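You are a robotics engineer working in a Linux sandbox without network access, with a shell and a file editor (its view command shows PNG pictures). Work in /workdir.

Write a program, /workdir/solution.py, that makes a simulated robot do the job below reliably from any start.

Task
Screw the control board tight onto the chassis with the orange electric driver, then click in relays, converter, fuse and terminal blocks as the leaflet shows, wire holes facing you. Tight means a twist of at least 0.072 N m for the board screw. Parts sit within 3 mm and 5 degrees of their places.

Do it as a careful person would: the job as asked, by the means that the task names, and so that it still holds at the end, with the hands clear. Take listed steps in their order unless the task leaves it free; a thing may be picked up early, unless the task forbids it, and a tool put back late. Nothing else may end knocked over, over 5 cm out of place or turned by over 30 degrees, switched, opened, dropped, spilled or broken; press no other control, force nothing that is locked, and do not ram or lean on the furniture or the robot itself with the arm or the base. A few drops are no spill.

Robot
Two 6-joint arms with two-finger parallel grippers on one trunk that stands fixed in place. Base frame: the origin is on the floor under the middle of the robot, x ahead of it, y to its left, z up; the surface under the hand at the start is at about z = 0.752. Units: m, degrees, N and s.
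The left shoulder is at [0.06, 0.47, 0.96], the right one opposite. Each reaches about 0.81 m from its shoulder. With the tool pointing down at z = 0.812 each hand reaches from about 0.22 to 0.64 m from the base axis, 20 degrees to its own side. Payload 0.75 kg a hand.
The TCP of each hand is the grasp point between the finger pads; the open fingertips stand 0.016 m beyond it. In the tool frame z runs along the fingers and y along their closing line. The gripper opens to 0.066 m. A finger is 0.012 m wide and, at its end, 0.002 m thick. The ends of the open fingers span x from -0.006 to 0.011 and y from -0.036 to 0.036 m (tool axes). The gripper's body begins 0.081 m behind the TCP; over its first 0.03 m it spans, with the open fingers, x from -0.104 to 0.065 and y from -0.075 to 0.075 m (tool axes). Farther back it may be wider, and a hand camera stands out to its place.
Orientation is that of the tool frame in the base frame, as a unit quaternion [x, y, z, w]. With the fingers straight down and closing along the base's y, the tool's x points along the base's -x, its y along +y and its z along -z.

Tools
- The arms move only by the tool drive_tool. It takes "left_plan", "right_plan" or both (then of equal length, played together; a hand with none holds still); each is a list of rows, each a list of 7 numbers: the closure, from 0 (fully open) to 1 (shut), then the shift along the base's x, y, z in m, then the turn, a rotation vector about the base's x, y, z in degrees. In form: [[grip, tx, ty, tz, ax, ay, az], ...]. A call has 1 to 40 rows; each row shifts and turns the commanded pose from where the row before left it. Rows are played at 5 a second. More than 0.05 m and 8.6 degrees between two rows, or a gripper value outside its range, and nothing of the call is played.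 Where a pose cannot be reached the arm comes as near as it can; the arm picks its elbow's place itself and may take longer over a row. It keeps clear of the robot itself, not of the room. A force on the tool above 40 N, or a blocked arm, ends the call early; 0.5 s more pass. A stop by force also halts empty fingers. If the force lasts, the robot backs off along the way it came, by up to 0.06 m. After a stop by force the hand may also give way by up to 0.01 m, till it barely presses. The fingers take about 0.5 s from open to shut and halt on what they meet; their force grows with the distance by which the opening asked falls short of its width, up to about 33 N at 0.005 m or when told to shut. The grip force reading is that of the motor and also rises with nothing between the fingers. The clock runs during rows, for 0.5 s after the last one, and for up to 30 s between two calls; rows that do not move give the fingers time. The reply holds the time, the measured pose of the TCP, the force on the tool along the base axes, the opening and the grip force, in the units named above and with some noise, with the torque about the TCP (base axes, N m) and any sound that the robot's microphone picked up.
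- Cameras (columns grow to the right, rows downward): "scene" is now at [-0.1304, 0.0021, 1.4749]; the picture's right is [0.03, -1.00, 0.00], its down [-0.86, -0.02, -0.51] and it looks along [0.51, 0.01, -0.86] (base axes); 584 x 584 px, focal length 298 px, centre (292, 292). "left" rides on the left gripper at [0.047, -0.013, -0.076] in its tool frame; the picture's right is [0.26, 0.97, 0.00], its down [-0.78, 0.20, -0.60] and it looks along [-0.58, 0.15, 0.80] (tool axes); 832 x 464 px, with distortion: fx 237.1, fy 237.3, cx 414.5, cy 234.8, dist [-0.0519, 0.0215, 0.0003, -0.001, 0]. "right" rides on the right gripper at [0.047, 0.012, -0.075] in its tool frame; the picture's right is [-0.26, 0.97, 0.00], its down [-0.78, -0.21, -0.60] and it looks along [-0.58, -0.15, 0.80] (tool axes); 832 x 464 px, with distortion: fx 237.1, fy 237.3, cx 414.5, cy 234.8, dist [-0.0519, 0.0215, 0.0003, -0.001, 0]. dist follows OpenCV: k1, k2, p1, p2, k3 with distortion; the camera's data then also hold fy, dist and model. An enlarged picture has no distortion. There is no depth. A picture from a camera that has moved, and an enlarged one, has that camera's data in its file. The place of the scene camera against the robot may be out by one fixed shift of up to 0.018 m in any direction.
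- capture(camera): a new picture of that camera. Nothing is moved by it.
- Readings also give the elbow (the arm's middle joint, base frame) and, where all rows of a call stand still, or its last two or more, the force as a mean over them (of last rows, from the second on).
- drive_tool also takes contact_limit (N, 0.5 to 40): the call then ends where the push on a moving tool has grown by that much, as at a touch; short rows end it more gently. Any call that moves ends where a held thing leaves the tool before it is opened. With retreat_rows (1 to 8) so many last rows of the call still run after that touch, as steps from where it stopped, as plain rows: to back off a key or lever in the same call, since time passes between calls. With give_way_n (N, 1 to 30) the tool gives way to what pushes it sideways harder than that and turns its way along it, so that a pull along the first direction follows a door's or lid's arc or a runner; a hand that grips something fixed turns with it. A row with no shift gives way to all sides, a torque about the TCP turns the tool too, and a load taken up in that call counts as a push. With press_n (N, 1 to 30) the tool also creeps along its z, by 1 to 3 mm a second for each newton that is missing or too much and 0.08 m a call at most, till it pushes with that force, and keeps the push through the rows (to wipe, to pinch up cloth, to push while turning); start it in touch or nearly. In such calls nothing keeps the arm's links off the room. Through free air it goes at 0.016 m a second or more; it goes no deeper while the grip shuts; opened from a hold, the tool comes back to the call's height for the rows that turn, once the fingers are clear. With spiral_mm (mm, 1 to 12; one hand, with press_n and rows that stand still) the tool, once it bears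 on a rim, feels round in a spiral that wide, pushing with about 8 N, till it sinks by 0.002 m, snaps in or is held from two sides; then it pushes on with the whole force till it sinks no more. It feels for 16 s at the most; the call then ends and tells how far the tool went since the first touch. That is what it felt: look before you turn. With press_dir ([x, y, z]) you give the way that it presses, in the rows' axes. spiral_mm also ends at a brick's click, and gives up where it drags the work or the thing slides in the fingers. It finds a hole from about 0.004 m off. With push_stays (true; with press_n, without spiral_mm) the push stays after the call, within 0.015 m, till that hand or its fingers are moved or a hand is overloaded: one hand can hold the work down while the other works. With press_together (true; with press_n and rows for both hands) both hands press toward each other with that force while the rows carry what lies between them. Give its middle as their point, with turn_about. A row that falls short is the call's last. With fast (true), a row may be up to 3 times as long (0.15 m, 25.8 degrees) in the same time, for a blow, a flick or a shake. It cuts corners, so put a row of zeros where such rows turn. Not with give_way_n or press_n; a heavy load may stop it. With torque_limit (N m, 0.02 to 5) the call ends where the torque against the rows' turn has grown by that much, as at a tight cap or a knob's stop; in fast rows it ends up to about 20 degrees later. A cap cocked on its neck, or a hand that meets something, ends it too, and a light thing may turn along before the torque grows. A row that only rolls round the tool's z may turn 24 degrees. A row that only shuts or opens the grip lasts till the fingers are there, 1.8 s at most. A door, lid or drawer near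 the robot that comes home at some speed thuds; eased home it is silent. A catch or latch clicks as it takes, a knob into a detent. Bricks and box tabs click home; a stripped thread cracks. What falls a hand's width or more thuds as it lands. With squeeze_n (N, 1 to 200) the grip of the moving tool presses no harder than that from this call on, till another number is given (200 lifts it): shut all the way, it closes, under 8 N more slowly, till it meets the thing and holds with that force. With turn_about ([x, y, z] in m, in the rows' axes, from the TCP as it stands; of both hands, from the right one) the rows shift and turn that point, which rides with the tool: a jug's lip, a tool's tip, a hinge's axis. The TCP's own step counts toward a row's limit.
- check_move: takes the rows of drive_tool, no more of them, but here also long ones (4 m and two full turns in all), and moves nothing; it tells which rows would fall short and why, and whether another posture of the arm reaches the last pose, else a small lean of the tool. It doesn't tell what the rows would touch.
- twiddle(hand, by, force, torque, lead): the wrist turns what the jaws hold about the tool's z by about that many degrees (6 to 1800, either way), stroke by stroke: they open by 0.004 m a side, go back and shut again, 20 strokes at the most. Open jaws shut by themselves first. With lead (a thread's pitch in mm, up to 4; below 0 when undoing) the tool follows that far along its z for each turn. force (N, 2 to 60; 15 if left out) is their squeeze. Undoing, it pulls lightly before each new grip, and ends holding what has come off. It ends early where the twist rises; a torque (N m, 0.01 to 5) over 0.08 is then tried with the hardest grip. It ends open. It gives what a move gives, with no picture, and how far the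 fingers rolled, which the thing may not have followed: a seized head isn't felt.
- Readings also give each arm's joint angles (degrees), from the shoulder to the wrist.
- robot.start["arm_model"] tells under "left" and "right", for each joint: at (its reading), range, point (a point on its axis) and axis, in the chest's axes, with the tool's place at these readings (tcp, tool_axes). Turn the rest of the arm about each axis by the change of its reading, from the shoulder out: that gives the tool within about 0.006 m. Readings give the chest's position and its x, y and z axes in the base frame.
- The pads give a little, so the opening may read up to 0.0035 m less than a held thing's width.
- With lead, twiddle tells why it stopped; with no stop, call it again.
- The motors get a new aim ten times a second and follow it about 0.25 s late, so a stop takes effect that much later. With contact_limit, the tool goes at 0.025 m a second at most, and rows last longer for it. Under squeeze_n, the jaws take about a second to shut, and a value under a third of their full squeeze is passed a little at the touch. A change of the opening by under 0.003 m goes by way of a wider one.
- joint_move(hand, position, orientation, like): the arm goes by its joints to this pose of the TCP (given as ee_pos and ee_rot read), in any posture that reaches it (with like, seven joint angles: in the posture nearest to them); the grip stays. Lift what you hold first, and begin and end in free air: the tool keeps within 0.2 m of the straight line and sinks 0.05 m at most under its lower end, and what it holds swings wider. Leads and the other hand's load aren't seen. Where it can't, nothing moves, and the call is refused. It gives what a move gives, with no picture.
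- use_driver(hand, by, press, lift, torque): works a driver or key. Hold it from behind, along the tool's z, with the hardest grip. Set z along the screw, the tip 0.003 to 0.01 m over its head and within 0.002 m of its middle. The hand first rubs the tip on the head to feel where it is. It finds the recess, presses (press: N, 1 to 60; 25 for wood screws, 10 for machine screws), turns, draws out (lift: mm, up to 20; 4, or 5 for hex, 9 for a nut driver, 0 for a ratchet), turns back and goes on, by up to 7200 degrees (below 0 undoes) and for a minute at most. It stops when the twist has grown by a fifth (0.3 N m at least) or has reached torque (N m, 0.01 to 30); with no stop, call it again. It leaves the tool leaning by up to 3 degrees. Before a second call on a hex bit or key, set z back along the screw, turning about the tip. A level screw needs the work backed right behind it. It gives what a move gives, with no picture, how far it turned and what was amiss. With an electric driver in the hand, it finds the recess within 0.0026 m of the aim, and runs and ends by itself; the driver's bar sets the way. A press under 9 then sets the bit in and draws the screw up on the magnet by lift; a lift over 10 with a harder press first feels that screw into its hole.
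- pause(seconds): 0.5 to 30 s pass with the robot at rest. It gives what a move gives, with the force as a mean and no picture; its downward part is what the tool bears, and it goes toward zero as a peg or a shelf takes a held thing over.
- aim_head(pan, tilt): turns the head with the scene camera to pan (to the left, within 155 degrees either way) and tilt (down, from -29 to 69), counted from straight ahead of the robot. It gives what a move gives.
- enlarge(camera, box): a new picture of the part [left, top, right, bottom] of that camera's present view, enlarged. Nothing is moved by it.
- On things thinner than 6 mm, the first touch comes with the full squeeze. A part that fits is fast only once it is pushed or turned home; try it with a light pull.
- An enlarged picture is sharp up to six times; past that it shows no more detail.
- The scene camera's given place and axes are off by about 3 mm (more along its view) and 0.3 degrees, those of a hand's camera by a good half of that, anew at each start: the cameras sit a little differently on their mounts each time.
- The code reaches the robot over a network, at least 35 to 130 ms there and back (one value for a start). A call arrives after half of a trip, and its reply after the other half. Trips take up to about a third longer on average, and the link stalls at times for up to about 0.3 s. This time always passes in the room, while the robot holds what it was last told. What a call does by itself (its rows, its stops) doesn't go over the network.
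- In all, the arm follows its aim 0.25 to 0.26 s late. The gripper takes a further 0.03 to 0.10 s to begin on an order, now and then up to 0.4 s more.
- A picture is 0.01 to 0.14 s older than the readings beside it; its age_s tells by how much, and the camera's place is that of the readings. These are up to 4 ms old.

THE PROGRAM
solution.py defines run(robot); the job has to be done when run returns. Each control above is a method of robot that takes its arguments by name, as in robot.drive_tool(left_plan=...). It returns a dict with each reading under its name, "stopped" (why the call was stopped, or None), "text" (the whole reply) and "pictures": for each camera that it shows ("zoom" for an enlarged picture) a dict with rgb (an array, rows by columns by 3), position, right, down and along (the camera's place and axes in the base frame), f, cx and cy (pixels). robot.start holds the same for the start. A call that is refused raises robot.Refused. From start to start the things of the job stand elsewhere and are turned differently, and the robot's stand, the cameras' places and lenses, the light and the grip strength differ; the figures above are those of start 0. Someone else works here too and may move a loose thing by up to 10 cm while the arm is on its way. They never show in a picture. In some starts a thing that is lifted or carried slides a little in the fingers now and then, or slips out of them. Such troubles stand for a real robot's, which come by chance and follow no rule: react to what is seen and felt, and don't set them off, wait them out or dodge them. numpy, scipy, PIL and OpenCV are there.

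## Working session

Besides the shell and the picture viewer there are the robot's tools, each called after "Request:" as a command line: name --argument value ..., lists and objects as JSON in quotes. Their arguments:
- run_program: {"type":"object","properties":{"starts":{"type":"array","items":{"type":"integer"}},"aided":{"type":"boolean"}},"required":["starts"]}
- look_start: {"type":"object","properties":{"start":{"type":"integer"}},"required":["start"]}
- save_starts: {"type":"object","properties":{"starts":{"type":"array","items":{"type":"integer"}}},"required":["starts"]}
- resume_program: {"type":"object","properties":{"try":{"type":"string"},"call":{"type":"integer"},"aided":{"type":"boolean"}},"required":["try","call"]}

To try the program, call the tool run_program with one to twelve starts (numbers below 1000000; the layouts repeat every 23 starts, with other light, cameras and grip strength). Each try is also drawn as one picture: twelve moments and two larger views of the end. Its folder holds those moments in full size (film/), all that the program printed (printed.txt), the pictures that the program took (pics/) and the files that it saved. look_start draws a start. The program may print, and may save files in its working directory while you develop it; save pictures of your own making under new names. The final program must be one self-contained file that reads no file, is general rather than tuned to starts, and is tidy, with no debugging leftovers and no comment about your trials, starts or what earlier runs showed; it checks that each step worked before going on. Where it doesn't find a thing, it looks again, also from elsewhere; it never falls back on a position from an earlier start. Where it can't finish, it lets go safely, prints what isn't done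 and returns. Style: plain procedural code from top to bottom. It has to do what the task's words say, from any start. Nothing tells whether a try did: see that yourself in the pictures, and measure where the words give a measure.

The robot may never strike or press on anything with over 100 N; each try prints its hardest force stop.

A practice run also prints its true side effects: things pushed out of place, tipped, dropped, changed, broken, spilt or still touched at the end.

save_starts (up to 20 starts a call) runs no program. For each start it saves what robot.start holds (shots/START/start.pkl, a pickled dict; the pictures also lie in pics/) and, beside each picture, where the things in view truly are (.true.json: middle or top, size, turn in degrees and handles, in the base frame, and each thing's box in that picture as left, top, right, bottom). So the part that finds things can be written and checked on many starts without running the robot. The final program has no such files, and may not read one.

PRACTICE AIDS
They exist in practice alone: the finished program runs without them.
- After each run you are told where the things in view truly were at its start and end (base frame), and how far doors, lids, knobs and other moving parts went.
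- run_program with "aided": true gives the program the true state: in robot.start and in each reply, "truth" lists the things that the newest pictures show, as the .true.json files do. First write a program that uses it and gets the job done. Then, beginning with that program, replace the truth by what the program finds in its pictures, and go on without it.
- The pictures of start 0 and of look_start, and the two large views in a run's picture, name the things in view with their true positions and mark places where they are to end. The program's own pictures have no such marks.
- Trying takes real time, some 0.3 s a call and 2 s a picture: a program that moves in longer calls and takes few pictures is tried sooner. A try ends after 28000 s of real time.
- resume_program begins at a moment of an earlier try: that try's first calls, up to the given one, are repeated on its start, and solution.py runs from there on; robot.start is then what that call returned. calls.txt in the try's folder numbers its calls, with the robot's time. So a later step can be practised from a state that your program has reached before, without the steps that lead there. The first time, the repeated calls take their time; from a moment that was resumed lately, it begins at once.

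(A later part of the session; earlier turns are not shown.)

```bash
cd /workdir && cat src/i_hand.py src/h_plan.py
```

```text
# ------------------------------------------------------------------ taking and putting

def look_closely(job, arm, thing):
    """Find a thing anew from the hand's camera; returns the picture."""
    model, spot, blockers = thing["model"], middle_of(thing), blockers_for(job, [thing])
    room = around(spot, model["radius"] + 0.015)
    pictures = [hand_picture(job, arm, room), scene_picture(job, room)]
    start = search(pictures[:1], model, thing["frame"], spread((3, 3, 1), (0.5, 0.5, 3)), blockers, spot)
    best = judge(close_views(pictures, model, spot), model, start["frame"], blockers)
    note("close", thing["kind"], best["hits"], best["shown"], best["merit"], twist_between(thing["frame"], best["frame"], spot) / spread(1, 1))  # DEV
    if model["small"] and best["merit"] < 1.3:
        spots = [other for other in likely_spots(job, pictures[0], model, [thing]) if norm(other - spot) < 0.035]
        for other in [spot] + spots[:2]:
            found = match_near(job, pictures, model, other, blockers)
            note("  other", found["merit"], found["merit"] and twist_between(thing["frame"], found["frame"], spot) / spread(1, 1))  # DEV
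            if found["merit"] > best["merit"] + 0.12:
                best, thing["marks"] = found, np.zeros(2)
    for picture in pictures: sketch(job, picture, model, best["frame"], blockers)  # DEV
    if best["merit"] < (1.0 if thing["kind"] == "screw" else 0.8):
        forget(job, thing)
        raise Trouble("the " + thing["kind"] + " isn't where it was seen")
    thing["frame"] = best["frame"]
    for picture in pictures if thing["kind"] in PARTS else ():
        read_marks(job, picture, thing)
    return pictures[0]


def inspect(job, thing):
    """Go and look at a thing from close by."""
    middle, blockers = middle_of(thing), blockers_for(job, [thing])
    for arm in sorted(job["arms"], key=lambda arm: norm(arm["shoulder"] - middle)):
        q = viewpoint(job, arm, middle, 0.18, (62, 75, 50, 40),
                      suits=lambda q: sees(arm, q, around(middle + Z * 0.008, 0.002), blockers))
        if q is not None:
            travel(job, arm, q)
            sight(job, arm)
            look_closely(job, arm, thing)
            return


def find_front(job, thing):
    """Look at a terminal block's long sides till it is clear which one has the wire holes."""
    middle, blockers = middle_of(thing), blockers_for(job, [thing])
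    for arm in sorted(job["arms"], key=lambda arm: norm(arm["shoulder"] - middle)):
        for front in (thing["frame"][:3, 0], -thing["frame"][:3, 0]):
            def suits(q):
                eye = (hand_frame(arm, q) @ arm["mount"])[:3, 3]
                return unit(eye - middle) @ front > 0.45 and sees(arm, q, around(middle + front * 0.007, 0.006), blockers)

            q = viewpoint(job, arm, middle, 0.18, (40, 52, 30), sorted(range(-135, 136, 15), key=abs), suits)
            if q is not None and thing["marks"][0] < 0.6:
                travel(job, arm, q)
                look_closely(job, arm, thing)
    if thing["marks"][0] < 0.3:
        raise Trouble("the wire holes of the " + thing["kind"] + " aren't to be seen")


def close_on(job, arm, thing, grip, width):
    """Shut the fingers on the thing and check that they hold it."""
    set_opening(job, arm, 0)
    hold = inverse(hand_frame(arm)) @ thing["frame"]
    note("opening", arm["opening"] * 1000, width * 1000, twist_between(inverse(grip), hold, PAD) / spread(1, 1))  # DEV
    least = 0.008 if skew_of(thing["kind"], grip) > 6 else width - 0.006
    if not least < arm["opening"] < width + 0.002:
        set_opening(job, arm, opening_for(max(width, arm["opening"])))
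        glide(job, arm, backed_off(thing["kind"], hand_frame(arm)), learn=False)
        raise Trouble("the fingers didn't close on the " + thing["kind"] + " as they should")
    arm["hold"] = nudged(inverse(grip), twist_between(inverse(grip), hold, PAD) * [1, 0, 1, 0, 1, 0], PAD)
    arm["load"], arm["width"], arm["first hold"] = thing, min(width, arm["opening"] + 0.002), arm["hold"]


def take(job, plan):
    """Go to the thing, look at it, grip and lift it. Returns False, with an empty hand, if it lies otherwise than
    the plan has it."""
    thing, arm, grip, kind = plan["thing"], plan["arm"], plan["grip"], plan["thing"]["kind"]
    planned = thing["frame"] @ grip
    near = joints_for(arm, planned)
    travel(job, arm, joints_for(arm, backed_off(kind, planned), near), opening_for(plan["width"], plan["wide"]))
    make_room(job, arm, near)
    sight(job, arm)
    picture = look_closely(job, arm, thing)
    change = twist_between(planned, thing["frame"] @ grip)
    if norm(change[:3]) > 0.012 or norm(change[3:]) > np.radians(12):
        return False
    thing["tried"].append(planned)
    glide(job, arm, backed_off(kind, thing["frame"] @ grip, 0.4))
    model, point, blockers = thing["model"], carry(thing["frame"] @ grip, PAD), blockers_for(job, [thing])
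    pictures = [picture, hand_picture(job, arm, around(middle_of(thing), model["radius"] + 0.005))]
    found = fit(pictures, model, thing["frame"], spread(2, (1, 1, 2)), (10, 7, 5, 3), blockers, point)
    last = fit(pictures[1:], model, found["frame"], spread(0.3, 0.3), (4, 3), blockers, point)
    note("near", found["hits"], found["share"], last["share"], twist_between(thing["frame"], found["frame"], point) / spread(1, 1))  # DEV
    sketch(job, pictures[1], model, last["frame"], blockers)  # DEV
    if last["share"] < 0.2 and last["shown"] > 15:
        return False
    thing["frame"] = last["frame"]
    if thing["home"] is None:
        thing["home"] = thing["frame"]
    if point[2] - lowest_point(model, thing["frame"]) < 0.009:
        settle(job, arm, shifted(thing["frame"] @ grip, Z * 0.004), 1.3 * MM)
        push(job, arm, thing["frame"] @ grip, 0.3)
    else:
        settle(job, arm, thing["frame"] @ grip, 1.3 * MM)
    close_on(job, arm, thing, grip, plan["width"])
    glide(job, arm, shifted(thing["frame"] @ grip, Z * (0.08 if kind == "driver" else 0.035)), learn=False)
    if skew_of(kind, grip) >= 6:
        measure_load(job, arm)
    return True


def make_room(job, arm, q):
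    """Send the other arm away if it is close to this posture."""
    other = other_arm(job, arm)
    if not other["load"] and clearance(arm, q, present_shape(arm), packed(arm_solids(other))) < 0.02:
        park(job, other)


def load_frame(arm):
    return hand_frame(arm) @ arm["hold"]


def hand_for(arm, frame, above=0.0):
    """The hand's frame that has its load at this frame, or so much above it."""
    return shifted(frame, Z * above) @ inverse(arm["hold"])


def load_views(job, arm, cameras, point, reach):
    """Pictures of this part of the load from the head and from these arms' cameras, all in the hand's frame."""
    point = carry(load_frame(arm), point)
    room = around(point, reach)
    pictures = [scene_picture(job, room)]
    pictures += [hand_picture(job, each, room, 700 if each is arm else 1100) for each in cameras if each]
    to_hand = inverse(hand_frame(arm))
    views = [dict(picture, frame=to_hand @ picture["frame"]) for picture in pinned(job, pictures, point)]
    return views, placed(blockers_for(job, [arm["load"]]), to_hand)


def measure_load(job, arm, watcher=None):
    """See how the load truly sits in the hand; returns its frame."""
    thing, model, hold = arm["load"], arm["load"]["model"], arm["hold"]
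    views, blockers = load_views(job, arm, (watcher, arm), model["middle"], model["radius"] + 0.008)
    if thing["kind"] in PARTS:
        views = close_views(views, model, carry(hold, model["middle"]))
    swing = min(0.02 / model["radius"], 1) ** 0.5
    usual = spread((1.2, 0.8, 1.2), np.array([2, 3, 2]) * swing)
    found = search(views, model, hold, usual, blockers, PAD, 5 if thing["kind"] == "screw" else 2)
    if found["share"] < 0.7:
        guesses = [(hold, spread((4, 0.8, 4), (1, 14 * swing, 1)))]
        guesses += [(arm["first hold"], usual)] if thing["kind"] == "screw" else []
        guesses += [(hold @ upright(0 * Z, yaw), spread(2, 4))
                    for yaw in (-50, -32, -15, 15, 32, 50) if thing["kind"] in PARTS]
        least = 1.35 * found["score"] + 3
        for start, sigma in guesses:
            other = search(views, model, start, sigma, blockers, PAD, 2 if len(guesses) > 2 else 6)
            if other["score"] > least and gap(PAD[None], packed(placed(model["solids"], other["frame"]))) < 5 * MM:
                found, least = other, other["score"]
    note("load", found["hits"], found["share"], twist_between(arm["hold"], found["frame"], PAD) / spread(1, 1), "tip", (found["frame"] - arm["hold"])[:3, 3] * 1000)  # DEV
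    for view in views: sketch(job, view, model, found["frame"], blockers)  # DEV
    if found["hits"] > 10 and found["share"] > 0.38:
        arm["hold"] = found["frame"]
    return load_frame(arm)


def measure_tip(job, arm, watcher):
    """Make sure of where the driver's tip is, from close by."""
    model, hold = arm["load"]["model"], arm["hold"]
    views, blockers = load_views(job, arm, [watcher], Z * 0.015, 0.03)
    found = fit(views, model, hold, spread(1, 0.2), (12, 8, 6, 4, 3), blockers)
    note("tip", found["hits"], found["share"], (found["frame"] - arm["hold"])[:3, 3] * 1000)  # DEV
    for view in views: sketch(job, view, model, found["frame"], blockers)  # DEV
    if found["share"] > 0.5:
        arm["hold"] = found["frame"]


def watch(job, arm, hand, point):
    """Bring the other hand's camera to bear on the point at which this one will work; returns that arm or None."""
    other, kind = other_arm(job, arm), arm["load"]["kind"]
    postures = [joints_for(arm, frame, arm["q"]) for frame in (hand, backed_off(kind, hand))]
    busy = [box for q in postures if q is not None for box in arm_solids(arm, q)]
    blockers = blockers_for(job, [arm["load"]]) + placed(gripper_solids(arm), hand)
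    shape, points = hand_shape(other, 0.066), around(point + Z * 0.008, 0.006)

    def suits(q):
        return clearance(other, q, shape, packed(busy)) > 0.025 and sees(other, q, points, blockers)

    eye = (hand_frame(other) @ other["mount"])[:3, 3]
    if norm(eye - point) > 0.27 or unit(eye - point)[2] > 0.7 or other["opening"] < 0.06 or not suits(other["q"]):
        q = viewpoint(job, other, point, 0.2, (30, 40, 22, 52), suits=suits)
        if q is None:
            park(job, other)
            return None
        travel(job, other, q)
        sight(job, other)
    return other


def seat_for_load(room, arm, seats):
    """The effort of the easiest of these frames for the load as it sits in the hand, and that frame."""
    for spare in mm(4, 9):
        cost, seat = best_seat(room, arm, inverse(arm["hold"]), arm["width"], [shifted(s, Z * spare) for s in seats])
        if cost < OUT_OF_REACH:
            break
    return cost, shifted(seat, -Z * spare)


def bring_over(job, arm, seats, depth=0.0, watched=True):
    """Carry the load to just over the easiest of the seats, which lie so deep under their mouth, and measure it there.
    Returns that seat and the arm that looks on."""
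    thing = arm["load"]
    room, grip = room_for(job, thing), inverse(arm["hold"])
    cost, seat = seat_for_load(room, arm, seats)
    if cost >= OUT_OF_REACH:
        postures = [(joints_for(arm, seat @ grip), seat) for seat in seats]
        _, seat = min([(q, seat) for q, seat in postures if q is not None
                       and clearance(arm, q, hand_shape(arm, arm["opening"]), room["obstacles"]) > -3 * MM],
                      key=lambda entry: strain(entry[0]), default=(None, None))
    q = None if seat is None else joints_for(arm, hand_for(arm, seat, depth + 0.022), joints_for(arm, seat @ grip))
    if q is None:
        raise Trouble("the " + thing["kind"] + " doesn't sit well in the hand")
    travel(job, arm, q)
    watcher = watch(job, arm, seat @ grip, seat[:3, 3] + Z * depth) if watched else None
    if not thing["model"]["small"]:
        sight(job, arm)
        measure_load(job, arm, watcher)
    height = depth + (0.019 if thing["kind"] == "screw" else 0.008)
    glide(job, arm, hand_for(arm, seat, height))
    sight(job, arm)
    before = load_frame(arm)
    if norm(twist_between(before, measure_load(job, arm, watcher)) / spread(3, 5)) > 1:
        glide(job, arm, hand_for(arm, seat, height))
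        measure_load(job, arm, watcher)
    return seat, watcher


def feel_in(job, arm, watcher, mouth, slack):
    """Dab the load at a hole, each time where that most likely is, till it sinks in."""
    steps = np.arange(-3, 3.01, 0.2) * MM
    offsets = np.array([(x, y, 0) for x in steps for y in steps])
    apart = norm(offsets[:, None] - offsets)
    chance, drift = (1 + (norm(offsets) / MM) ** 2) ** -2.0, np.zeros(3)
    for dab in range(18):
        offset = offsets[(np.exp(-apart ** 2 / (slack ** 2 + 0.5 * MM ** 2)) @ chance).argmax()]
        target = shifted(mouth, offset - drift)
        if dab % 3 == 2:
            glide(job, arm, hand_for(arm, target, 0.019 - 0.004 * (dab % 2)))
            measure_load(job, arm, watcher)
        settle(job, arm, hand_for(arm, target, 0.003), 1.5 * MM)
        push(job, arm, hand_for(arm, target, -1.5 * MM), 1.2)
        tip = (load_frame(arm) - mouth)[:3, 3]
        note("dab", dab, (target - mouth)[:2, 3] * 1000, tip * 1000)  # DEV
        if tip[2] < -1.0 * MM:
            push(job, arm, hand_for(arm, shifted(mouth, tip * [0.5, 0.5, 0]), -4 * MM), 1.5)
            note("deeper", (load_frame(arm) - mouth)[:3, 3] * 1000)  # DEV
            if (load_frame(arm) - mouth)[2, 3] < -2.3 * MM:
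                return
        chance *= 1 - 0.8 * np.exp(-(norm((offsets - tip)[:, :2]) / slack) ** 2)
        drift = np.clip(drift + (tip - offset) * [0.45, 0.45, 0], -2 * MM, 2 * MM)
    raise Trouble("the " + arm["load"]["kind"] + " doesn't go in")


def stir_in(job, arm, watcher, mouth):
    """Bear down on a socket with the part and stir, till it sinks in."""
    for x, y in ((0, 0), (0, 0), (1.5, 0), (-1.5, 0), (0, 1.5), (0, -1.5)):
        target = shifted(mouth, mm(x, y, 0))
        settle(job, arm, hand_for(arm, target, 0.004), 1.5 * MM)
        push(job, arm, hand_for(arm, target, -2.5 * MM), 6, 2, 3.5 * MM)
        note("stir", x, y, (load_frame(arm) - mouth)[:3, 3] * 1000)  # DEV
        if (load_frame(arm) - mouth)[2, 3] < -1.8 * MM or has_clicked(job):
            return
        glide(job, arm, hand_for(arm, mouth, 0.008), learn=False)
        measure_load(job, arm, watcher)
    raise Trouble("the " + arm["load"]["kind"] + " doesn't go in")


def has_clicked(job):
    """Whether a part has been heard to snap in, and not to pop out again."""
    return job["heard"].rfind("snap") > job["heard"].rfind("pop")


def let_go(job, arm, wide=True):
    """Open the fingers and draw the hand back; returns what it held."""
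    thing, hand = arm["load"], hand_frame(arm)
    thing["frame"], arm["load"] = load_frame(arm), None
    set_opening(job, arm, opening_for(arm["width"], wide))
    ways_out = [backed_off(thing["kind"], hand), shifted(hand, -0.05 * hand[:3, 2]), backed_off(thing["kind"], hand, 0.5)]
    reachable = [frame for frame in ways_out if line_joints(arm, arm["q"], frame)]
    glide(job, arm, (reachable + ways_out)[0], 0.07, learn=False)
    return thing


def put_down(job, arm, frames):
    seat, _ = bring_over(job, arm, frames, watched=False)
    make_room(job, arm, arm["q"])
    push(job, arm, hand_for(arm, seat, -MM), 0.8, 2)
    if (load_frame(arm) - seat)[2, 3] > 6 * MM:
        job["bare"][norm(bench_grid(4 * MM, seat[2, 3]) - seat[:3, 3]) < 0.03] = 0
        raise Trouble("the " + arm["load"]["kind"] + " doesn't come down to the bench there")
    let_go(job, arm)["tried"] = []


def way_in_hand(arm):
    return {"cost": 0, "thing": arm["load"], "arm": arm, "grip": inverse(arm["hold"]), "width": arm["width"], "stop": None}


def fetch(job, kind, seats):
    """Get a loose thing of this kind into a hand that can bring it to one of the seats; returns that arm."""
    for tries in range(7):
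        if not loose_things(job, kind):
            hunt(job, kind)
        things = loose_things(job, kind)
        if "terminal" in kind and things[0]["marks"][0] < 0.6:
            find_front(job, things[0])
        plan = plan_fetch(job, [ways_to_take(job, thing) for thing in things], seats)
        if plan is None and tries:
            for thing in things:
                forget(job, thing)
            raise Trouble("no hand can get at the " + kind)
        if plan is None:
            inspect(job, things[0])
        elif take(job, plan):
            if skew_of(kind, plan["grip"]) >= 6:
                plan = plan_fetch(job, [[way_in_hand(plan["arm"])]], seats)
            if plan is None:
                break
            if plan["stop"] is None:
                return plan["arm"]
            put_down(job, plan["arm"], [plan["stop"]])
    raise Trouble("the " + kind + " doesn't come into a hand the right way")


# ------------------------------------------------------------------ choosing grips

PAD = mm(3.4, 0, 11)        # where the pads bear on a thing, in the tool frame
OUT_OF_REACH = 100.0


def grip_frame(point, spin, pitch):
    return pose(point, turn(Z, spin) @ turn(Y, 180 - pitch)) @ pose(-PAD)


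def lowest_point(model, frame):
    return min(corners(box)[:, 2].min() for box in placed(model["solids"], frame))


def from_above(hand):
    """Whether the fingers point down well enough, and close about level."""
    return hand[2, 2] < -0.48 and abs(hand[2, 1]) < 0.2


def ground_under(job, thing):
    """The height of what a thing lies on."""
    point = middle_of(thing)
    return max([MAT] + [centre[2, 3] + half[2] for centre, half in solids_of(standing(job, [thing]))
                        if centre[2, 3] + half[2] < point[2] + 3 * MM
                        and np.all(np.abs(carry(inverse(centre), point))[:2] < half[:2])])


def grips_for(kind, frame, ground=MAT):
    """The ways to hold a thing that lies at frame: the tool frame in the thing's frame, and the width held."""
    spins, pitches = range(0, 360, 90), np.arange(-180, 180, 7.5)
    if kind == "driver":
        grips = [(grip_frame(mm(0, 0, height), spin, pitch), 0.042)
                 for height in (135, 165, 195) for spin in spins for pitch in (45, 55, 65, 75, 85, 95)]
        return [grip for grip in grips if lean_of(frame) < 20 or from_above(frame @ grip[0])]
    if kind == "board":
        point, widths, pitches = mm(-2, 0, 19), (34.4, 27), np.arange(-57, 58, 3)
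    elif kind == "screw":
        point, widths, spins = mm(0, 0, 17.3), (9, 9), range(0, 360, 30)
    else:
        _, size, socket = PARTS[kind]
        point, widths = mm(0, 0, min(max(socket + 9, size[2] - 12), size[2] - 3.5)), (size[1], size[0])
    tips, grips = finger_outline(0, [0]).reshape(-1, 3), []
    for spin in spins:
        for pitch in pitches:
            grip = grip_frame(point if abs(pitch) < 70 or kind == "screw" else MODELS[kind]["middle"], spin, pitch)
            if from_above(frame @ grip):
                rise = max(ground + 1.2 * MM - carry(frame @ grip, tips)[:, 2].min(), 0)
                grips.append((shifted(grip, frame[2, :3] * rise), widths[spin % 180 == 90] * MM))
    return grips


def skew_grips(thing):
    """Grips near the top of a small thing from any side, for one that is hard to reach: the fingers turn it as they
    close, or hold it askew."""
    frame, screw = thing["frame"], thing["kind"] == "screw"
    points = corners(solids_of([thing])[0])
    top = carry(frame, mm(0, 0, 20.6)) if screw else np.r_[points.mean(0)[:2], points[:, 2].max() - 4 * MM]
    level = frame[:2, np.abs(frame[2, :3]).argmin()]
    grips = []
    for spin in np.arange(0, 360, 10) + np.degrees(np.arctan2(level[1], level[0])):
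        width = 9 * MM if screw else np.ptp(points @ turn(Z, spin)[:, 1])
        grips += [(inverse(frame) @ grip_frame(top, spin, pitch), width) for pitch in (0, 15, *range(27, 61, 3))]
    return [] if screw and lean_of(frame) > 25 else grips


def skew_of(kind, grip):
    """By how many degrees a grip misses being square to a part's faces."""
    return np.degrees(np.arccos(min(np.abs(grip[:3, 1]).max(), 1))) if kind in PARTS else 0


def opening_for(width, wide=True):
    """How far the fingers open to take a thing of that width, or to leave it in a narrow place."""
    return min(width + (0.024 if width > 0.041 else 0.012 if wide else 0.005), 0.066)


def backed_off(kind, hand, share=1.0):
    """Where the hand waits before it grips, and after it has let go."""
    return shifted(hand, share * (-0.07 * hand[:3, 2] if kind == "driver" else 0.055 * unit(Z - hand[:3, 2])))


def strain(q):
    """How poorly an arm works in a posture: stretched out, folded up, the wrist straight or wound up."""
    beyond = np.maximum([(q[1] - 64) / 4, (60 - q[2]) / 22, (q[2] - 140) / 15, (30 - abs(q[4])) / 10], 0)
    return beyond @ beyond + (q[3] / 110) ** 4 + (q[5] / 160) ** 4


def crowding(hand):
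    """How much a hand at this frame crowds the robot's own body, which the arm won't do."""
    axis = hand[:3, 3] - np.outer(np.linspace(0, HAND, 9), hand[:3, 2])
    return max((0.06 - norm(np.maximum(axis[:, ::2] - [DECK_FRONT, DECK_TOP], 0)).min()) / 0.006, 0) ** 2


def room_for(job, thing, extra=()):
    """What effort() needs to know, and its memory."""
    return {"kind": thing["kind"], "obstacles": packed(solids_of(standing(job, [thing])) + list(extra)), "known": {}}


def effort(room, arm, hand, opening):
    """How hard it is for the arm to work with its hand at this frame."""
    key = arm["name"], opening, (hand.round(4) + 0.0).tobytes()
    if key not in room["known"]:
        room["known"][key] = OUT_OF_REACH
        postures = [joints_for(arm, hand, spare=1)]
        for frame in (backed_off(room["kind"], hand), shifted(hand, Z * (0.08 if room["kind"] == "driver" else 0.04))):
            postures.append(None if postures[-1] is None else joints_for(arm, frame, postures[0], 0.3))
        if postures[-1] is not None and np.ptp(postures, axis=0).max() < 50:
            shape = hand_shape(arm, opening)
            free = min(clearance(arm, q, shape, room["obstacles"]) - spare for q, spare in zip(postures, mm(0, 6)))
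            if free > 0.5 * MM:
                narrow = max(1.5 - free / (4 * MM), 0) ** 2 + crowding(hand)
                heavy = max(3 - strength_left(arm, postures[0], WEIGHTS.get(room["kind"], 0)) / 0.03, 0) ** 2
                room["known"][key] = strain(postures[0]) + narrow + heavy + 1 + hand[2, 2]
    return room["known"][key]


def best_seat(room, arm, grip, width, seats):
    """The effort of the easiest of these frames for a thing held by this grip, and that frame."""
    efforts = [effort(room, arm, seat @ grip, opening_for(width, False)) for seat in seats]
    return min(efforts), seats[np.argmin(efforts)]


def ways_to_take(job, thing, extra=()):
    """Each arm and grip that can take the thing as it lies, the easiest first."""
    kind, frame, small, ways = thing["kind"], thing["frame"], thing["model"]["small"], []
    room = room_for(job, thing, [*extra, *([] if small else solids_of([thing]))])
    square, skew = grips_for(kind, frame, ground_under(job, thing)), skew_grips(thing) if small else []
    for grips, wide, drawback in ((square, True, 0), (skew, True, 2), (square, False, 2), (skew, False, 3.5)):
        for grip, width in [] if any(way["cost"] < drawback + 1 for way in ways) else grips:
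            for arm in job["arms"]:
                cost = effort(room, arm, frame @ grip, opening_for(width, wide))
                if cost < OUT_OF_REACH:
                    failures = sum(norm(twist_between(frame @ grip, tried)[3:]) < 0.45 for tried in thing["tried"])
                    ways.append({"cost": cost + drawback + skew_of(kind, grip) / 15 + failures, "thing": thing,
                                 "arm": arm, "grip": grip, "width": width, "wide": wide, "stop": None})
    return sorted(ways, key=lambda way: way["cost"])


def cheapest(ways, onward, limit=OUT_OF_REACH):
    """The way for which its own cost and onward(way) are least together, or None; ways are sorted by cost."""
    best = None
    for way in ways:
        if way["cost"] >= limit:
            break
        cost = way["cost"] + onward(way)
        if cost < limit:
            best, limit = dict(way, cost=cost), cost
    return best


def free_spots(job):
    """A few bare places on the mat that both hands reach as well as may be."""
    grid = bench_grid(4 * MM, MAT)
    free = cv2.distanceTransform(job["bare"] * job["bench"], cv2.DIST_L2, 5) * 4 * MM
    for thing in standing(job):
        if thing["kind"] in HANDLED and thing["model"]["small"]:
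            free = np.minimum(free, norm((grid - middle_of(thing))[..., :2]) - thing["model"]["radius"])
    far = np.max([norm((grid - arm["shoulder"])[..., :2]) for arm in job["arms"]], 0)
    far += 3 * np.maximum(DECK_FRONT + 0.14 - grid[..., 0], 0)
    drawback, spots = np.where(free > 0.03, far - 3 * np.minimum(free, 0.05), np.inf), []
    while len(spots) < 7 and drawback.min() < np.inf:
        spots.append(grid.reshape(-1, 3)[drawback.argmin()])
        drawback[norm(grid - spots[-1]) < 0.07] = np.inf
    return spots


def stops_for(job, thing):
    """Frames on the bare mat at which a small thing can be put down for a while: one list for each side that it can
    lie on, upright first."""
    if thing["kind"] == "screw":
        sides = [np.eye(3)] + [thing["frame"][:3, :3]] * int(lean_of(thing["frame"]) > 45)
    else:
        sides = [np.eye(3), *(turn(axis, 90) for axis in (X, -X, Y, -Y)), turn(X, 180)]
    stops, spots = [], free_spots(job)
    for side in sides:
        lying = pose(rotation=side) @ pose(-thing["model"]["middle"])
        lying = shifted(lying, -Z * lowest_point(thing["model"], lying))
        stops.append([upright(spot, yaw) @ lying for spot in spots for yaw in range(0, 360, 30)])
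    return stops


def plan_with_stop(job, room, ways, seats):
    """The best way to put a thing down so that a new grip, or the other hand, takes it nearer to its seat."""
    thing, best = ways[0]["thing"], None
    for stops in filter(None, stops_for(job, thing)):
        finishes = [{"cost": best_seat(room, arm, grip, width, seats)[0], "arm": arm, "grip": grip, "width": width}
                    for grip, width in grips_for(thing["kind"], stops[0]) for arm in job["arms"]]
        finishes.sort(key=lambda way: way["cost"])
        able = [way for way in ways if from_above(stops[0] @ way["grip"])]
        for stop in stops if able else ():
            def there(way):
                return effort(room, way["arm"], shifted(stop, Z * 0.003) @ way["grip"], opening_for(way["width"]))

            finish = cheapest(finishes, there, best["cost"] if best else 20)
            onward = finish["cost"] if finish else 26 + lean_of(stop) / 15 - 2 * norm(twist_between(thing["frame"], stop))
            way = cheapest(able, there, (best["cost"] if best else OUT_OF_REACH) - onward)
            best = dict(way, cost=way["cost"] + onward, stop=stop) if way else best
        if best and best["cost"] < 20:
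            break
    return best


def plan_fetch(job, choices, seats):
    """The best of the ways, which come as one list for each thing, to get a thing to one of the seats; it may have
    to be put down on the way; None if there is none. A skew grip is planned no further than the taking."""
    plans, choices = [], sorted(filter(None, choices), key=lambda ways: ways[0]["cost"])
    for ways in choices:
        room = room_for(job, ways[0]["thing"])
        square = [way for way in ways if skew_of(room["kind"], way["grip"]) < 6]
        plans.append(cheapest(square, lambda way: best_seat(room, way["arm"], way["grip"], way["width"], seats)[0]))
        plans += [dict(way, cost=way["cost"] + 6) for way in ways[:1]
                  if skew_of(room["kind"], way["grip"]) >= 6 and not way["arm"]["load"]]
    if choices and not any(plan and plan["cost"] < 7 for plan in plans):
        ways = [way for way in choices[0] if skew_of(room["kind"], way["grip"]) < 6 or way["arm"]["load"]]
        plans.append(plan_with_stop(job, room_for(job, choices[0][0]["thing"]), ways, seats) if ways else None)
    best = min(filter(None, plans), key=lambda plan: plan["cost"] + 3 * (plan["stop"] is not None), default=None)
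    if best: note("plan", best["thing"]["kind"], middle_of(best["thing"]), best["arm"]["name"], "cost", best["cost"], "pitch", 180 - lean_of(best["thing"]["frame"] @ best["grip"]), "width", best["width"], "skew", skew_of(best["thing"]["kind"], best["grip"]), "stop", None if best["stop"] is None else (best["stop"][:3, 3], lean_of(best["stop"])))  # DEV
    return best
```

```bash
cd /workdir && cat src/j_steps.py
```

```text
# ------------------------------------------------------------------ the steps of the job

def near_pictures(job, point, reach):
    """Pictures of the place round a point, from the head and from each hand that is near it."""
    room = around(point, reach)
    near = [arm for arm in job["arms"] if norm(hand_frame(arm)[:3, 3] - point) < 0.3]
    return pinned(job, [scene_picture(job, room)] + [hand_picture(job, arm, room, 900) for arm in near], point)


def hole_is_empty(job, hole):
    """Whether any camera shows a screw hole dark, with its white ring all round it."""
    frame = on_board(job, *hole, 0)
    circles = carry(frame, [circle_edges(0 * Z, radius, "white", 36)[:, AT] for radius in mm(4, 1.6)])
    for picture in near_pictures(job, frame[:3, 3], 0.022):
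        pixels = project(picture, circles)
        ring, middle = tone(sample(picture["rgb"], pixels))[..., 0]
        note("ring", np.ptp(ring), ring.min() - middle.max(), np.all(sample(picture["free"], pixels) > 250))  # DEV
        sketch(job, picture, MODELS["screw"], shifted(frame, -Z * 0.011))  # DEV
        if np.ptp(ring) < 0.35 and ring.min() > middle.max() + 0.35:
            return True
    return False


def see_seated(job, thing, seat, sigma):
    """Look at a thing that the hand has just left; returns how far it lies from its seat, as a twist."""
    model, blockers = thing["model"], blockers_for(job, [thing])
    point = carry(seat, model["middle"])
    pictures = near_pictures(job, point, model["radius"] + 0.008)
    if thing["kind"] in PARTS:
        pictures = close_views(pictures, model, point)
    found = search(pictures, model, seat, sigma, blockers, point, 2)
    note("seated", thing["kind"], found["hits"], found["share"], twist_between(seat, found["frame"], point) / spread(1, 1))  # DEV
    for picture in pictures: sketch(job, picture, model, found["frame"], blockers)  # DEV
    if found["share"] < 0.33:
        lose(job, thing, point)
        raise Trouble("the " + thing["kind"] + " isn't where the hand left it")
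    thing["frame"] = found["frame"]
    return twist_between(seat, found["frame"], point)


def on_board(job, x, y, z):
    """A frame on the board as it sits, or will sit, on the chassis."""
    board = things_of(job, "board")[0]
    frame = board["frame"] if board["seat"] else things_of(job, "chassis")[0]["frame"] @ pose(mm(0, 0, 19.8))
    return frame @ pose(mm(x, y, z))


def all_round(frame, step):
    return [frame @ upright(0 * Z, yaw) for yaw in range(0, 360, step)]


def seats_at(job, kind, place):
    """The frames that a screw or part may have at a place on the board when the hand lets go of it."""
    if kind == "screw":
        return all_round(on_board(job, *place, -7), 30)
    return all_round(on_board(job, *place, SOCKET_FLOOR), 360 if "terminal" in kind else 180)


def put_aside(job, thing, board):
    """Move a small thing to a place from which it can go to the board later."""
    kind, ways = thing["kind"], ways_to_take(job, thing)
    places = SCREW_HOLES[2:] if kind == "screw" else [(x, y) for other, x, y in SOCKETS if other == kind]
    if ways and take(job, ways[0]):
        note("plan", kind, middle_of(thing), "early cost", ways[0]["cost"], "pitch", 180 - lean_of(ways[0]["grip"]), "skew", skew_of(kind, ways[0]["grip"]))  # DEV
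        plan = plan_with_stop(job, room_for(job, thing, board), [way_in_hand(ways[0]["arm"])],
                              [seat for place in places for seat in seats_at(job, kind, place)])
        if plan is None:
            raise Trouble("there is no room for the " + kind)
        put_down(job, plan["arm"], [plan["stop"]])


def least_cost(job, thing, extra=(), without=()):
    """How hard a thing is to take with these solids added to the bench and these things gone from it."""
    ways = ways_to_take(dict(job, things=standing(job, without)), thing, extra)
    return ways[0]["cost"] if ways else OUT_OF_REACH


def fetch_out(job):
    """Put aside those screws and parts that the board would cut off from the hands, and what is in their way."""
    board = placed(MODELS["board"]["solids"], on_board(job, 0, 0, 0))
    parts = [box for kind, x, y in SOCKETS for box in placed(MODELS[kind]["solids"], seats_at(job, kind, (x, y))[0])]
    for kind in HANDLED:
        look_about(job, kind, len(things_of(job, kind)))
        for thing in loose_things(job, kind):
            if thing["model"]["small"] and least_cost(job, thing) > 6:
                inspect(job, thing)
    for _ in range(8):
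        small = [thing for kind in ("screw", *PARTS) for thing in loose_things(job, kind)]
        to_move = []
        for i, thing in enumerate(small):
            earlier = [other for other in small[:i] if other["kind"].split()[-1] != thing["kind"].split()[-1]]
            later = least_cost(job, thing, board + ([] if thing["kind"] == "screw" else parts), earlier)
            now = least_cost(job, thing) if later > 4 else later
            if now < later - 1:
                to_move.append(thing)
            elif later >= OUT_OF_REACH:
                to_move += [other for other in small if 0 < norm(middle_of(other) - middle_of(thing)) < 0.14
                            and least_cost(job, thing, without=[other]) < OUT_OF_REACH][:1]
        if not to_move:
            return
        put_aside(job, to_move[0], board)


def seat_board(job):
    seat = on_board(job, 0, 0, 0)
    arm = fetch(job, "board", [seat])
    seat, watcher = bring_over(job, arm, [seat], 0.008)
    for _ in range(5):
        settle(job, arm, hand_for(arm, seat, 0.012), MM)
        push(job, arm, hand_for(arm, seat), 2, 2)
        if norm(twist_between(seat, measure_load(job, arm, watcher)) / spread(2, 1.2)) < 1:
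            break
        glide(job, arm, hand_for(arm, seat, 0.016), learn=False)
        measure_load(job, arm, watcher)
    else:
        raise Trouble("the board doesn't go over its pins")
    board = let_go(job, arm)
    if norm(see_seated(job, board, seat, spread(1.5, 1)) / spread(1.6, 1)) > 1:
        raise Trouble("the board doesn't lie flat on its posts")
    board["seat"] = "chassis"


def check_screw(job, screw):
    hole = screw["seat"]
    if hole_is_empty(job, hole):
        lose(job, screw, on_board(job, *hole, 0)[:3, 3])
        raise Trouble("the screw doesn't stand in its hole")


def set_screw(job, hole):
    """Stand a screw in a hole of the board."""
    seats = seats_at(job, "screw", hole)
    arm = fetch(job, "screw", seats)
    seat, watcher = bring_over(job, arm, seats, 0.007)
    for _ in range(4):
        feel_in(job, arm, watcher, shifted(seat, Z * 0.007), 0.6 * MM)
        push(job, arm, hand_for(arm, seat, -1.5 * MM), 0.5)
        if (load_frame(arm) - seat)[2, 3] > MM:
            push(job, arm, hand_for(arm, seat, -1.5 * MM), 0.5, stir=1.5 * MM)
        if (load_frame(arm) - seat)[2, 3] < MM and not hole_is_empty(job, hole):
            break
        glide(job, arm, shifted(hand_frame(arm), Z * 0.025), learn=False)
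        sight(job, arm)
        measure_load(job, arm, watcher)
    else:
        raise Trouble("the screw doesn't go down its hole")
    screw = let_go(job, arm)
    screw["seat"], screw["frame"] = hole, on_board(job, *hole, -11)
    check_screw(job, screw)


def driver_seats(job, hole):
    return all_round(on_board(job, *hole, 3), 10)


def take_driver(job, tasks):
    """Take the driver by the grip that suits most of the tasks, each of which is a list of seats; high up, if the
    other hand will need room on it."""
    for _ in range(4):
        if not loose_things(job, "driver"):
            hunt(job, "driver")
        driver = things_of(job, "driver")[0]
        room = room_for(job, driver)

        def onward(way):
            efforts = np.array([best_seat(room, way["arm"], way["grip"], way["width"], seats)[0] for seats in tasks])
            height, leeway = (0.195, 0.01) if driver["shaken"] else (0.195 if efforts.max() > 6 else 0.165, 0.03)
            return np.minimum(efforts, 8).sum() + abs(carry(way["grip"], PAD)[2] - height) / leeway

        plan = cheapest(ways_to_take(job, driver), onward)
        if plan is None:
            break
        note("driver plan", plan["arm"]["name"], plan["cost"], carry(plan["grip"], PAD), 180 - lean_of(plan["grip"]), [round(best_seat(room, plan["arm"], plan["grip"], plan["width"], seats)[0], 1) for seats in tasks])  # DEV
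        if take(job, plan):
            return plan["arm"]
    raise Trouble("no hand can get at the driver")


def plan_meeting(job, giver, ways):
    """Where the driver is best held out for one of the other hand's ways to grip it, and that grip."""
    taker, driver = other_arm(job, giver), giver["load"]
    room, best = room_for(job, driver), None
    ways = sorted(ways, key=lambda way: way["cost"])
    for x in (0.28, 0.36, 0.44):
        for place in all_round(pose((x, 0, MAT + 0.07)), 15):
            giving = effort(room, giver, hand_for(giver, place), 0.066)
            if giving < (best["cost"] if best else OUT_OF_REACH):
                solids = arm_solids(dict(giver, opening=0.066), joints_for(giver, hand_for(giver, place)))
                beside = room_for(job, driver, [(centre, half + 5 * MM) for centre, half in solids])
                way = cheapest(ways, lambda way: giving + effort(beside, taker, place @ way["grip"], 0.066),
                               best["cost"] if best else OUT_OF_REACH)
                best = dict(way, place=place) if way else best
    if best is None:
        raise Trouble("the hands can't meet at the driver")
    note("meeting", best["cost"], best["place"][:3, 3], yaw_of(best["place"]), carry(best["grip"], PAD), best["grip"][:3, 2])  # DEV
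    return best["place"], best["grip"]


def hold_out(job, giver, ways):
    """Hold the driver out to the other hand, which comes close in one of these ways to grip it, and looks at it.
    Returns that grip and the picture."""
    taker, driver = other_arm(job, giver), giver["load"]
    place, grip = plan_meeting(job, giver, ways)
    park(job, taker)
    travel(job, giver, joints_for(giver, hand_for(giver, place)))
    measure_load(job, giver)
    settle(job, giver, hand_for(giver, place), 2 * MM)
    travel(job, taker, joints_for(taker, backed_off("driver", place @ grip), joints_for(taker, place @ grip)))
    sight(job, taker)
    picture = hand_picture(job, taker, around(carry(place, Z * 0.15), 0.09))
    found = search([picture], driver["model"], load_frame(giver), spread(2, 0.7), centre=carry(place @ grip, PAD))
    note("offered", found["hits"], found["share"], twist_between(load_frame(giver), found["frame"], carry(place @ grip, PAD)) / spread(1, 1))  # DEV
    sketch(job, picture, driver["model"], found["frame"])  # DEV
    driver["frame"] = found["frame"] if found["share"] > 0.45 else load_frame(giver)
    return grip, picture


def hand_over(job, giver, seats):
    """Pass the driver to the other hand, in a grip that reaches one of the seats."""
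    taker, driver = other_arm(job, giver), giver["load"]
    room = room_for(job, driver)
    grip, _ = hold_out(job, giver, [{"cost": best_seat(room, taker, grip, width, seats)[0], "grip": grip}
                                    for grip, width in grips_for("driver", np.eye(4))])
    settle(job, taker, driver["frame"] @ grip, 1.5 * MM)
    close_on(job, taker, driver, grip, giver["width"])
    let_go(job, giver)
    park(job, giver)
    measure_load(job, taker)
    return taker


def set_bar(job, arm):
    """See to it that the red end of the driver's bar sticks out, as it must for driving screws in. If the green end
    does, the other hand pinches it in, aslant, with its second finger on the handle just above the red end."""
    other, driver = other_arm(job, arm), arm["load"]
    aslant = pose(mm(3.5, 0, 109), turn(Y, 19))
    ways = [{"cost": abs(pitch - 85) / 15, "grip": aslant @ grip_frame(0 * Z, spin, pitch)}
            for spin in (90, 270) for pitch in (65, 75, 85, 95)]
    for _ in range(4):
        grip, picture = hold_out(job, arm, ways)
        points = carry(driver["frame"], [mm(x, 0, 102) for x in (-26, 26, -18, 18)])
        colours = np.log(sample(picture["rgb"], project(picture, points)) + 10)
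        redness = colours[:, 0] - colours[:, 1]
        note("bar", redness)  # DEV
        if redness[1::2].sum() > redness[::2].sum():
            arm["hold"] = arm["hold"] @ upright(0 * Z, 180)
        elif redness[0] < 0.5:
            settle(job, other, driver["frame"] @ grip, 1.5 * MM)
            play(job, other, [other["aim"]] * 8, np.minimum(np.arange(1, 9) * 0.06, 0.31))
            set_opening(job, other, 0.066)
            glide(job, other, backed_off("driver", hand_frame(other)), learn=False)
        if redness[:2].max() >= 0.5:
            driver["shaken"] = False
            park(job, other)
            return
    raise Trouble("the driver's bar isn't set to drive screws in")


def driver_hand(job, tasks):
    """The arm that holds the driver so that it reaches the first of the tasks."""
    arm = next((arm for arm in job["arms"] if arm["load"]), None) or take_driver(job, tasks)
    if arm["load"]["shaken"]:
        set_bar(job, arm)
    room = room_for(job, arm["load"])
    if best_seat(room, arm, inverse(arm["hold"]), arm["width"], tasks[0])[0] > 9:
        arm = hand_over(job, arm, tasks[0])
    return arm


def drive(job, arm, seat):
    """Press the driver on the screw, which makes it run, till the screw is down on the board and twists back clearly
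    more than the joints' friction could feign. Returns that twist, or 0."""
    board = seat[2, 3] - 0.003
    push(job, arm, hand_for(arm, seat, 2.5 * MM), 3, 0)
    heights, twists = [load_frame(arm)[2, 3] - board], [0.0]
    for count in range(28):
        reply = push(job, arm, hand_for(arm, seat, heights[-1] - 3.3 * MM), 7, 0)
        twist = twists[-1] - np.clip(np.median(twists), 0, 0.07)
        if twist > 0.18 and heights[-1] < 2 * MM:
            return twist
        if twist < -0.25 or heights[-1] < -2 * MM or count > 5 and heights[-7] - heights[-1] < 0.5 * MM:
            break
        heights.append(load_frame(arm)[2, 3] - board)
        twists.append(reply[arm["name"] + "_ft_torque"][2])
        note("drive", heights[-1] * 1000, reply[arm["name"] + "_ft_torque"])  # DEV
    return 0.0


def tighten(job, hole):
    if not any(screw["seat"] == hole for screw in things_of(job, "screw")):
        set_screw(job, hole)
    screws = [screw for screw in things_of(job, "screw") if screw["seat"] and not screw["tight"]]
    screws.sort(key=lambda screw: screw["seat"] != hole)
    tasks = [driver_seats(job, screw["seat"]) for screw in screws]
    arm = driver_hand(job, tasks)
    seat, watcher = bring_over(job, arm, tasks[0], 0.007)
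    for _ in range(4):
        measure_tip(job, arm, watcher)
        settle(job, arm, hand_for(arm, seat, 0.009), MM)
        twist = drive(job, arm, seat)
        glide(job, arm, shifted(hand_frame(arm), Z * 0.016), learn=False)
        if twist:
            print("The screw at", hole, "is tight: it twists back with", round(twist, 2), "N m.")
            screws[0]["tight"], screws[0]["frame"] = True, on_board(job, *hole, -16)
            return
        measure_load(job, arm, watcher)
        glide(job, arm, hand_for(arm, seat, 0.013))
        check_screw(job, screws[0])
    arm["load"]["shaken"] = True
    raise Trouble("the screw doesn't get tight")


def return_driver(job):
    driver = things_of(job, "driver")[0]
    home = driver["home"]
    if loose_things(job, "driver") and norm(twist_between(home, driver["frame"]) / spread(15, 28)) < 1:
        return
    seats = [upright(carry(home, Z * 0.05) - Z * 0.05, yaw_of(home) + yaw) for yaw in (0, 7, -7, 14, -14)]
    arm = driver_hand(job, [seats])
    seat, _ = bring_over(job, arm, seats, 0.064, watched=False)
    for _ in range(3):
        feel_in(job, arm, None, shifted(seat, Z * 0.061), 1.5 * MM)
        push(job, arm, hand_for(arm, seat, 0.05), 1.5)
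        if (load_frame(arm) - seat)[2, 3] < 0.053:
            break
        glide(job, arm, hand_for(arm, seat, 0.074), learn=False)
        measure_load(job, arm)
    else:
        raise Trouble("the driver doesn't go down its holder")
    glide(job, arm, hand_for(arm, seat, -MM), learn=False)
    if norm(see_seated(job, let_go(job, arm), seat, spread(3, 1.5)) / spread(15, 15)) > 1:
        raise Trouble("the driver doesn't stand in its holder")


def press_home(job, arm, seat):
    """Push the part down its socket harder and harder till it clicks; tells whether it did."""
    for force, stir in ((11, 0), (14, 2.5), (19, 0), (24, 2.5)):
        push(job, arm, hand_for(arm, seat), force, 2, stir * MM)
        if has_clicked(job):
            break
    push(job, arm, hand_for(arm, seat), 2)
    return has_clicked(job)


def grip_higher(job, arm, depth):
    """Take a new grip on a part that stands in its socket, if the fingers would come down on the rim."""
    part, hand = arm["load"], hand_frame(arm)
    rise = depth + 4 * MM - carry(inverse(arm["hold"]), finger_outline(arm["opening"], [0]))[..., 2].min()
    if rise > 2 * MM:
        part["frame"], arm["load"] = load_frame(arm), None
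        set_opening(job, arm, opening_for(arm["width"], False))
        settle(job, arm, shifted(hand, Z * rise), MM)
        close_on(job, arm, part, inverse(part["frame"]) @ shifted(hand, Z * rise), arm["width"])
    return rise > 2 * MM


def click_in(job, kind, x, y):
    seats = seats_at(job, kind, (x, y))
    depth = (PARTS[kind][2] - SOCKET_FLOOR) * MM
    arm = fetch(job, kind, seats)
    seat, watcher = bring_over(job, arm, seats, depth)
    job["heard"] = ""
    for _ in range(3):
        stir_in(job, arm, watcher, shifted(seat, Z * depth))
        if press_home(job, arm, seat) or grip_higher(job, arm, depth) and press_home(job, arm, seat):
            break
        glide(job, arm, hand_for(arm, seat, depth + 0.008), learn=False)
        measure_load(job, arm, watcher)
    else:
        raise Trouble("the " + kind + " doesn't click in")
    part = let_go(job, arm, False)
    if norm(see_seated(job, part, seat, spread(1, 2)) / spread(2, 4)) > 1 or not has_clicked(job):
        raise Trouble("the " + kind + " doesn't sit home")
    part["seat"], part["frame"] = (x, y), seat
```

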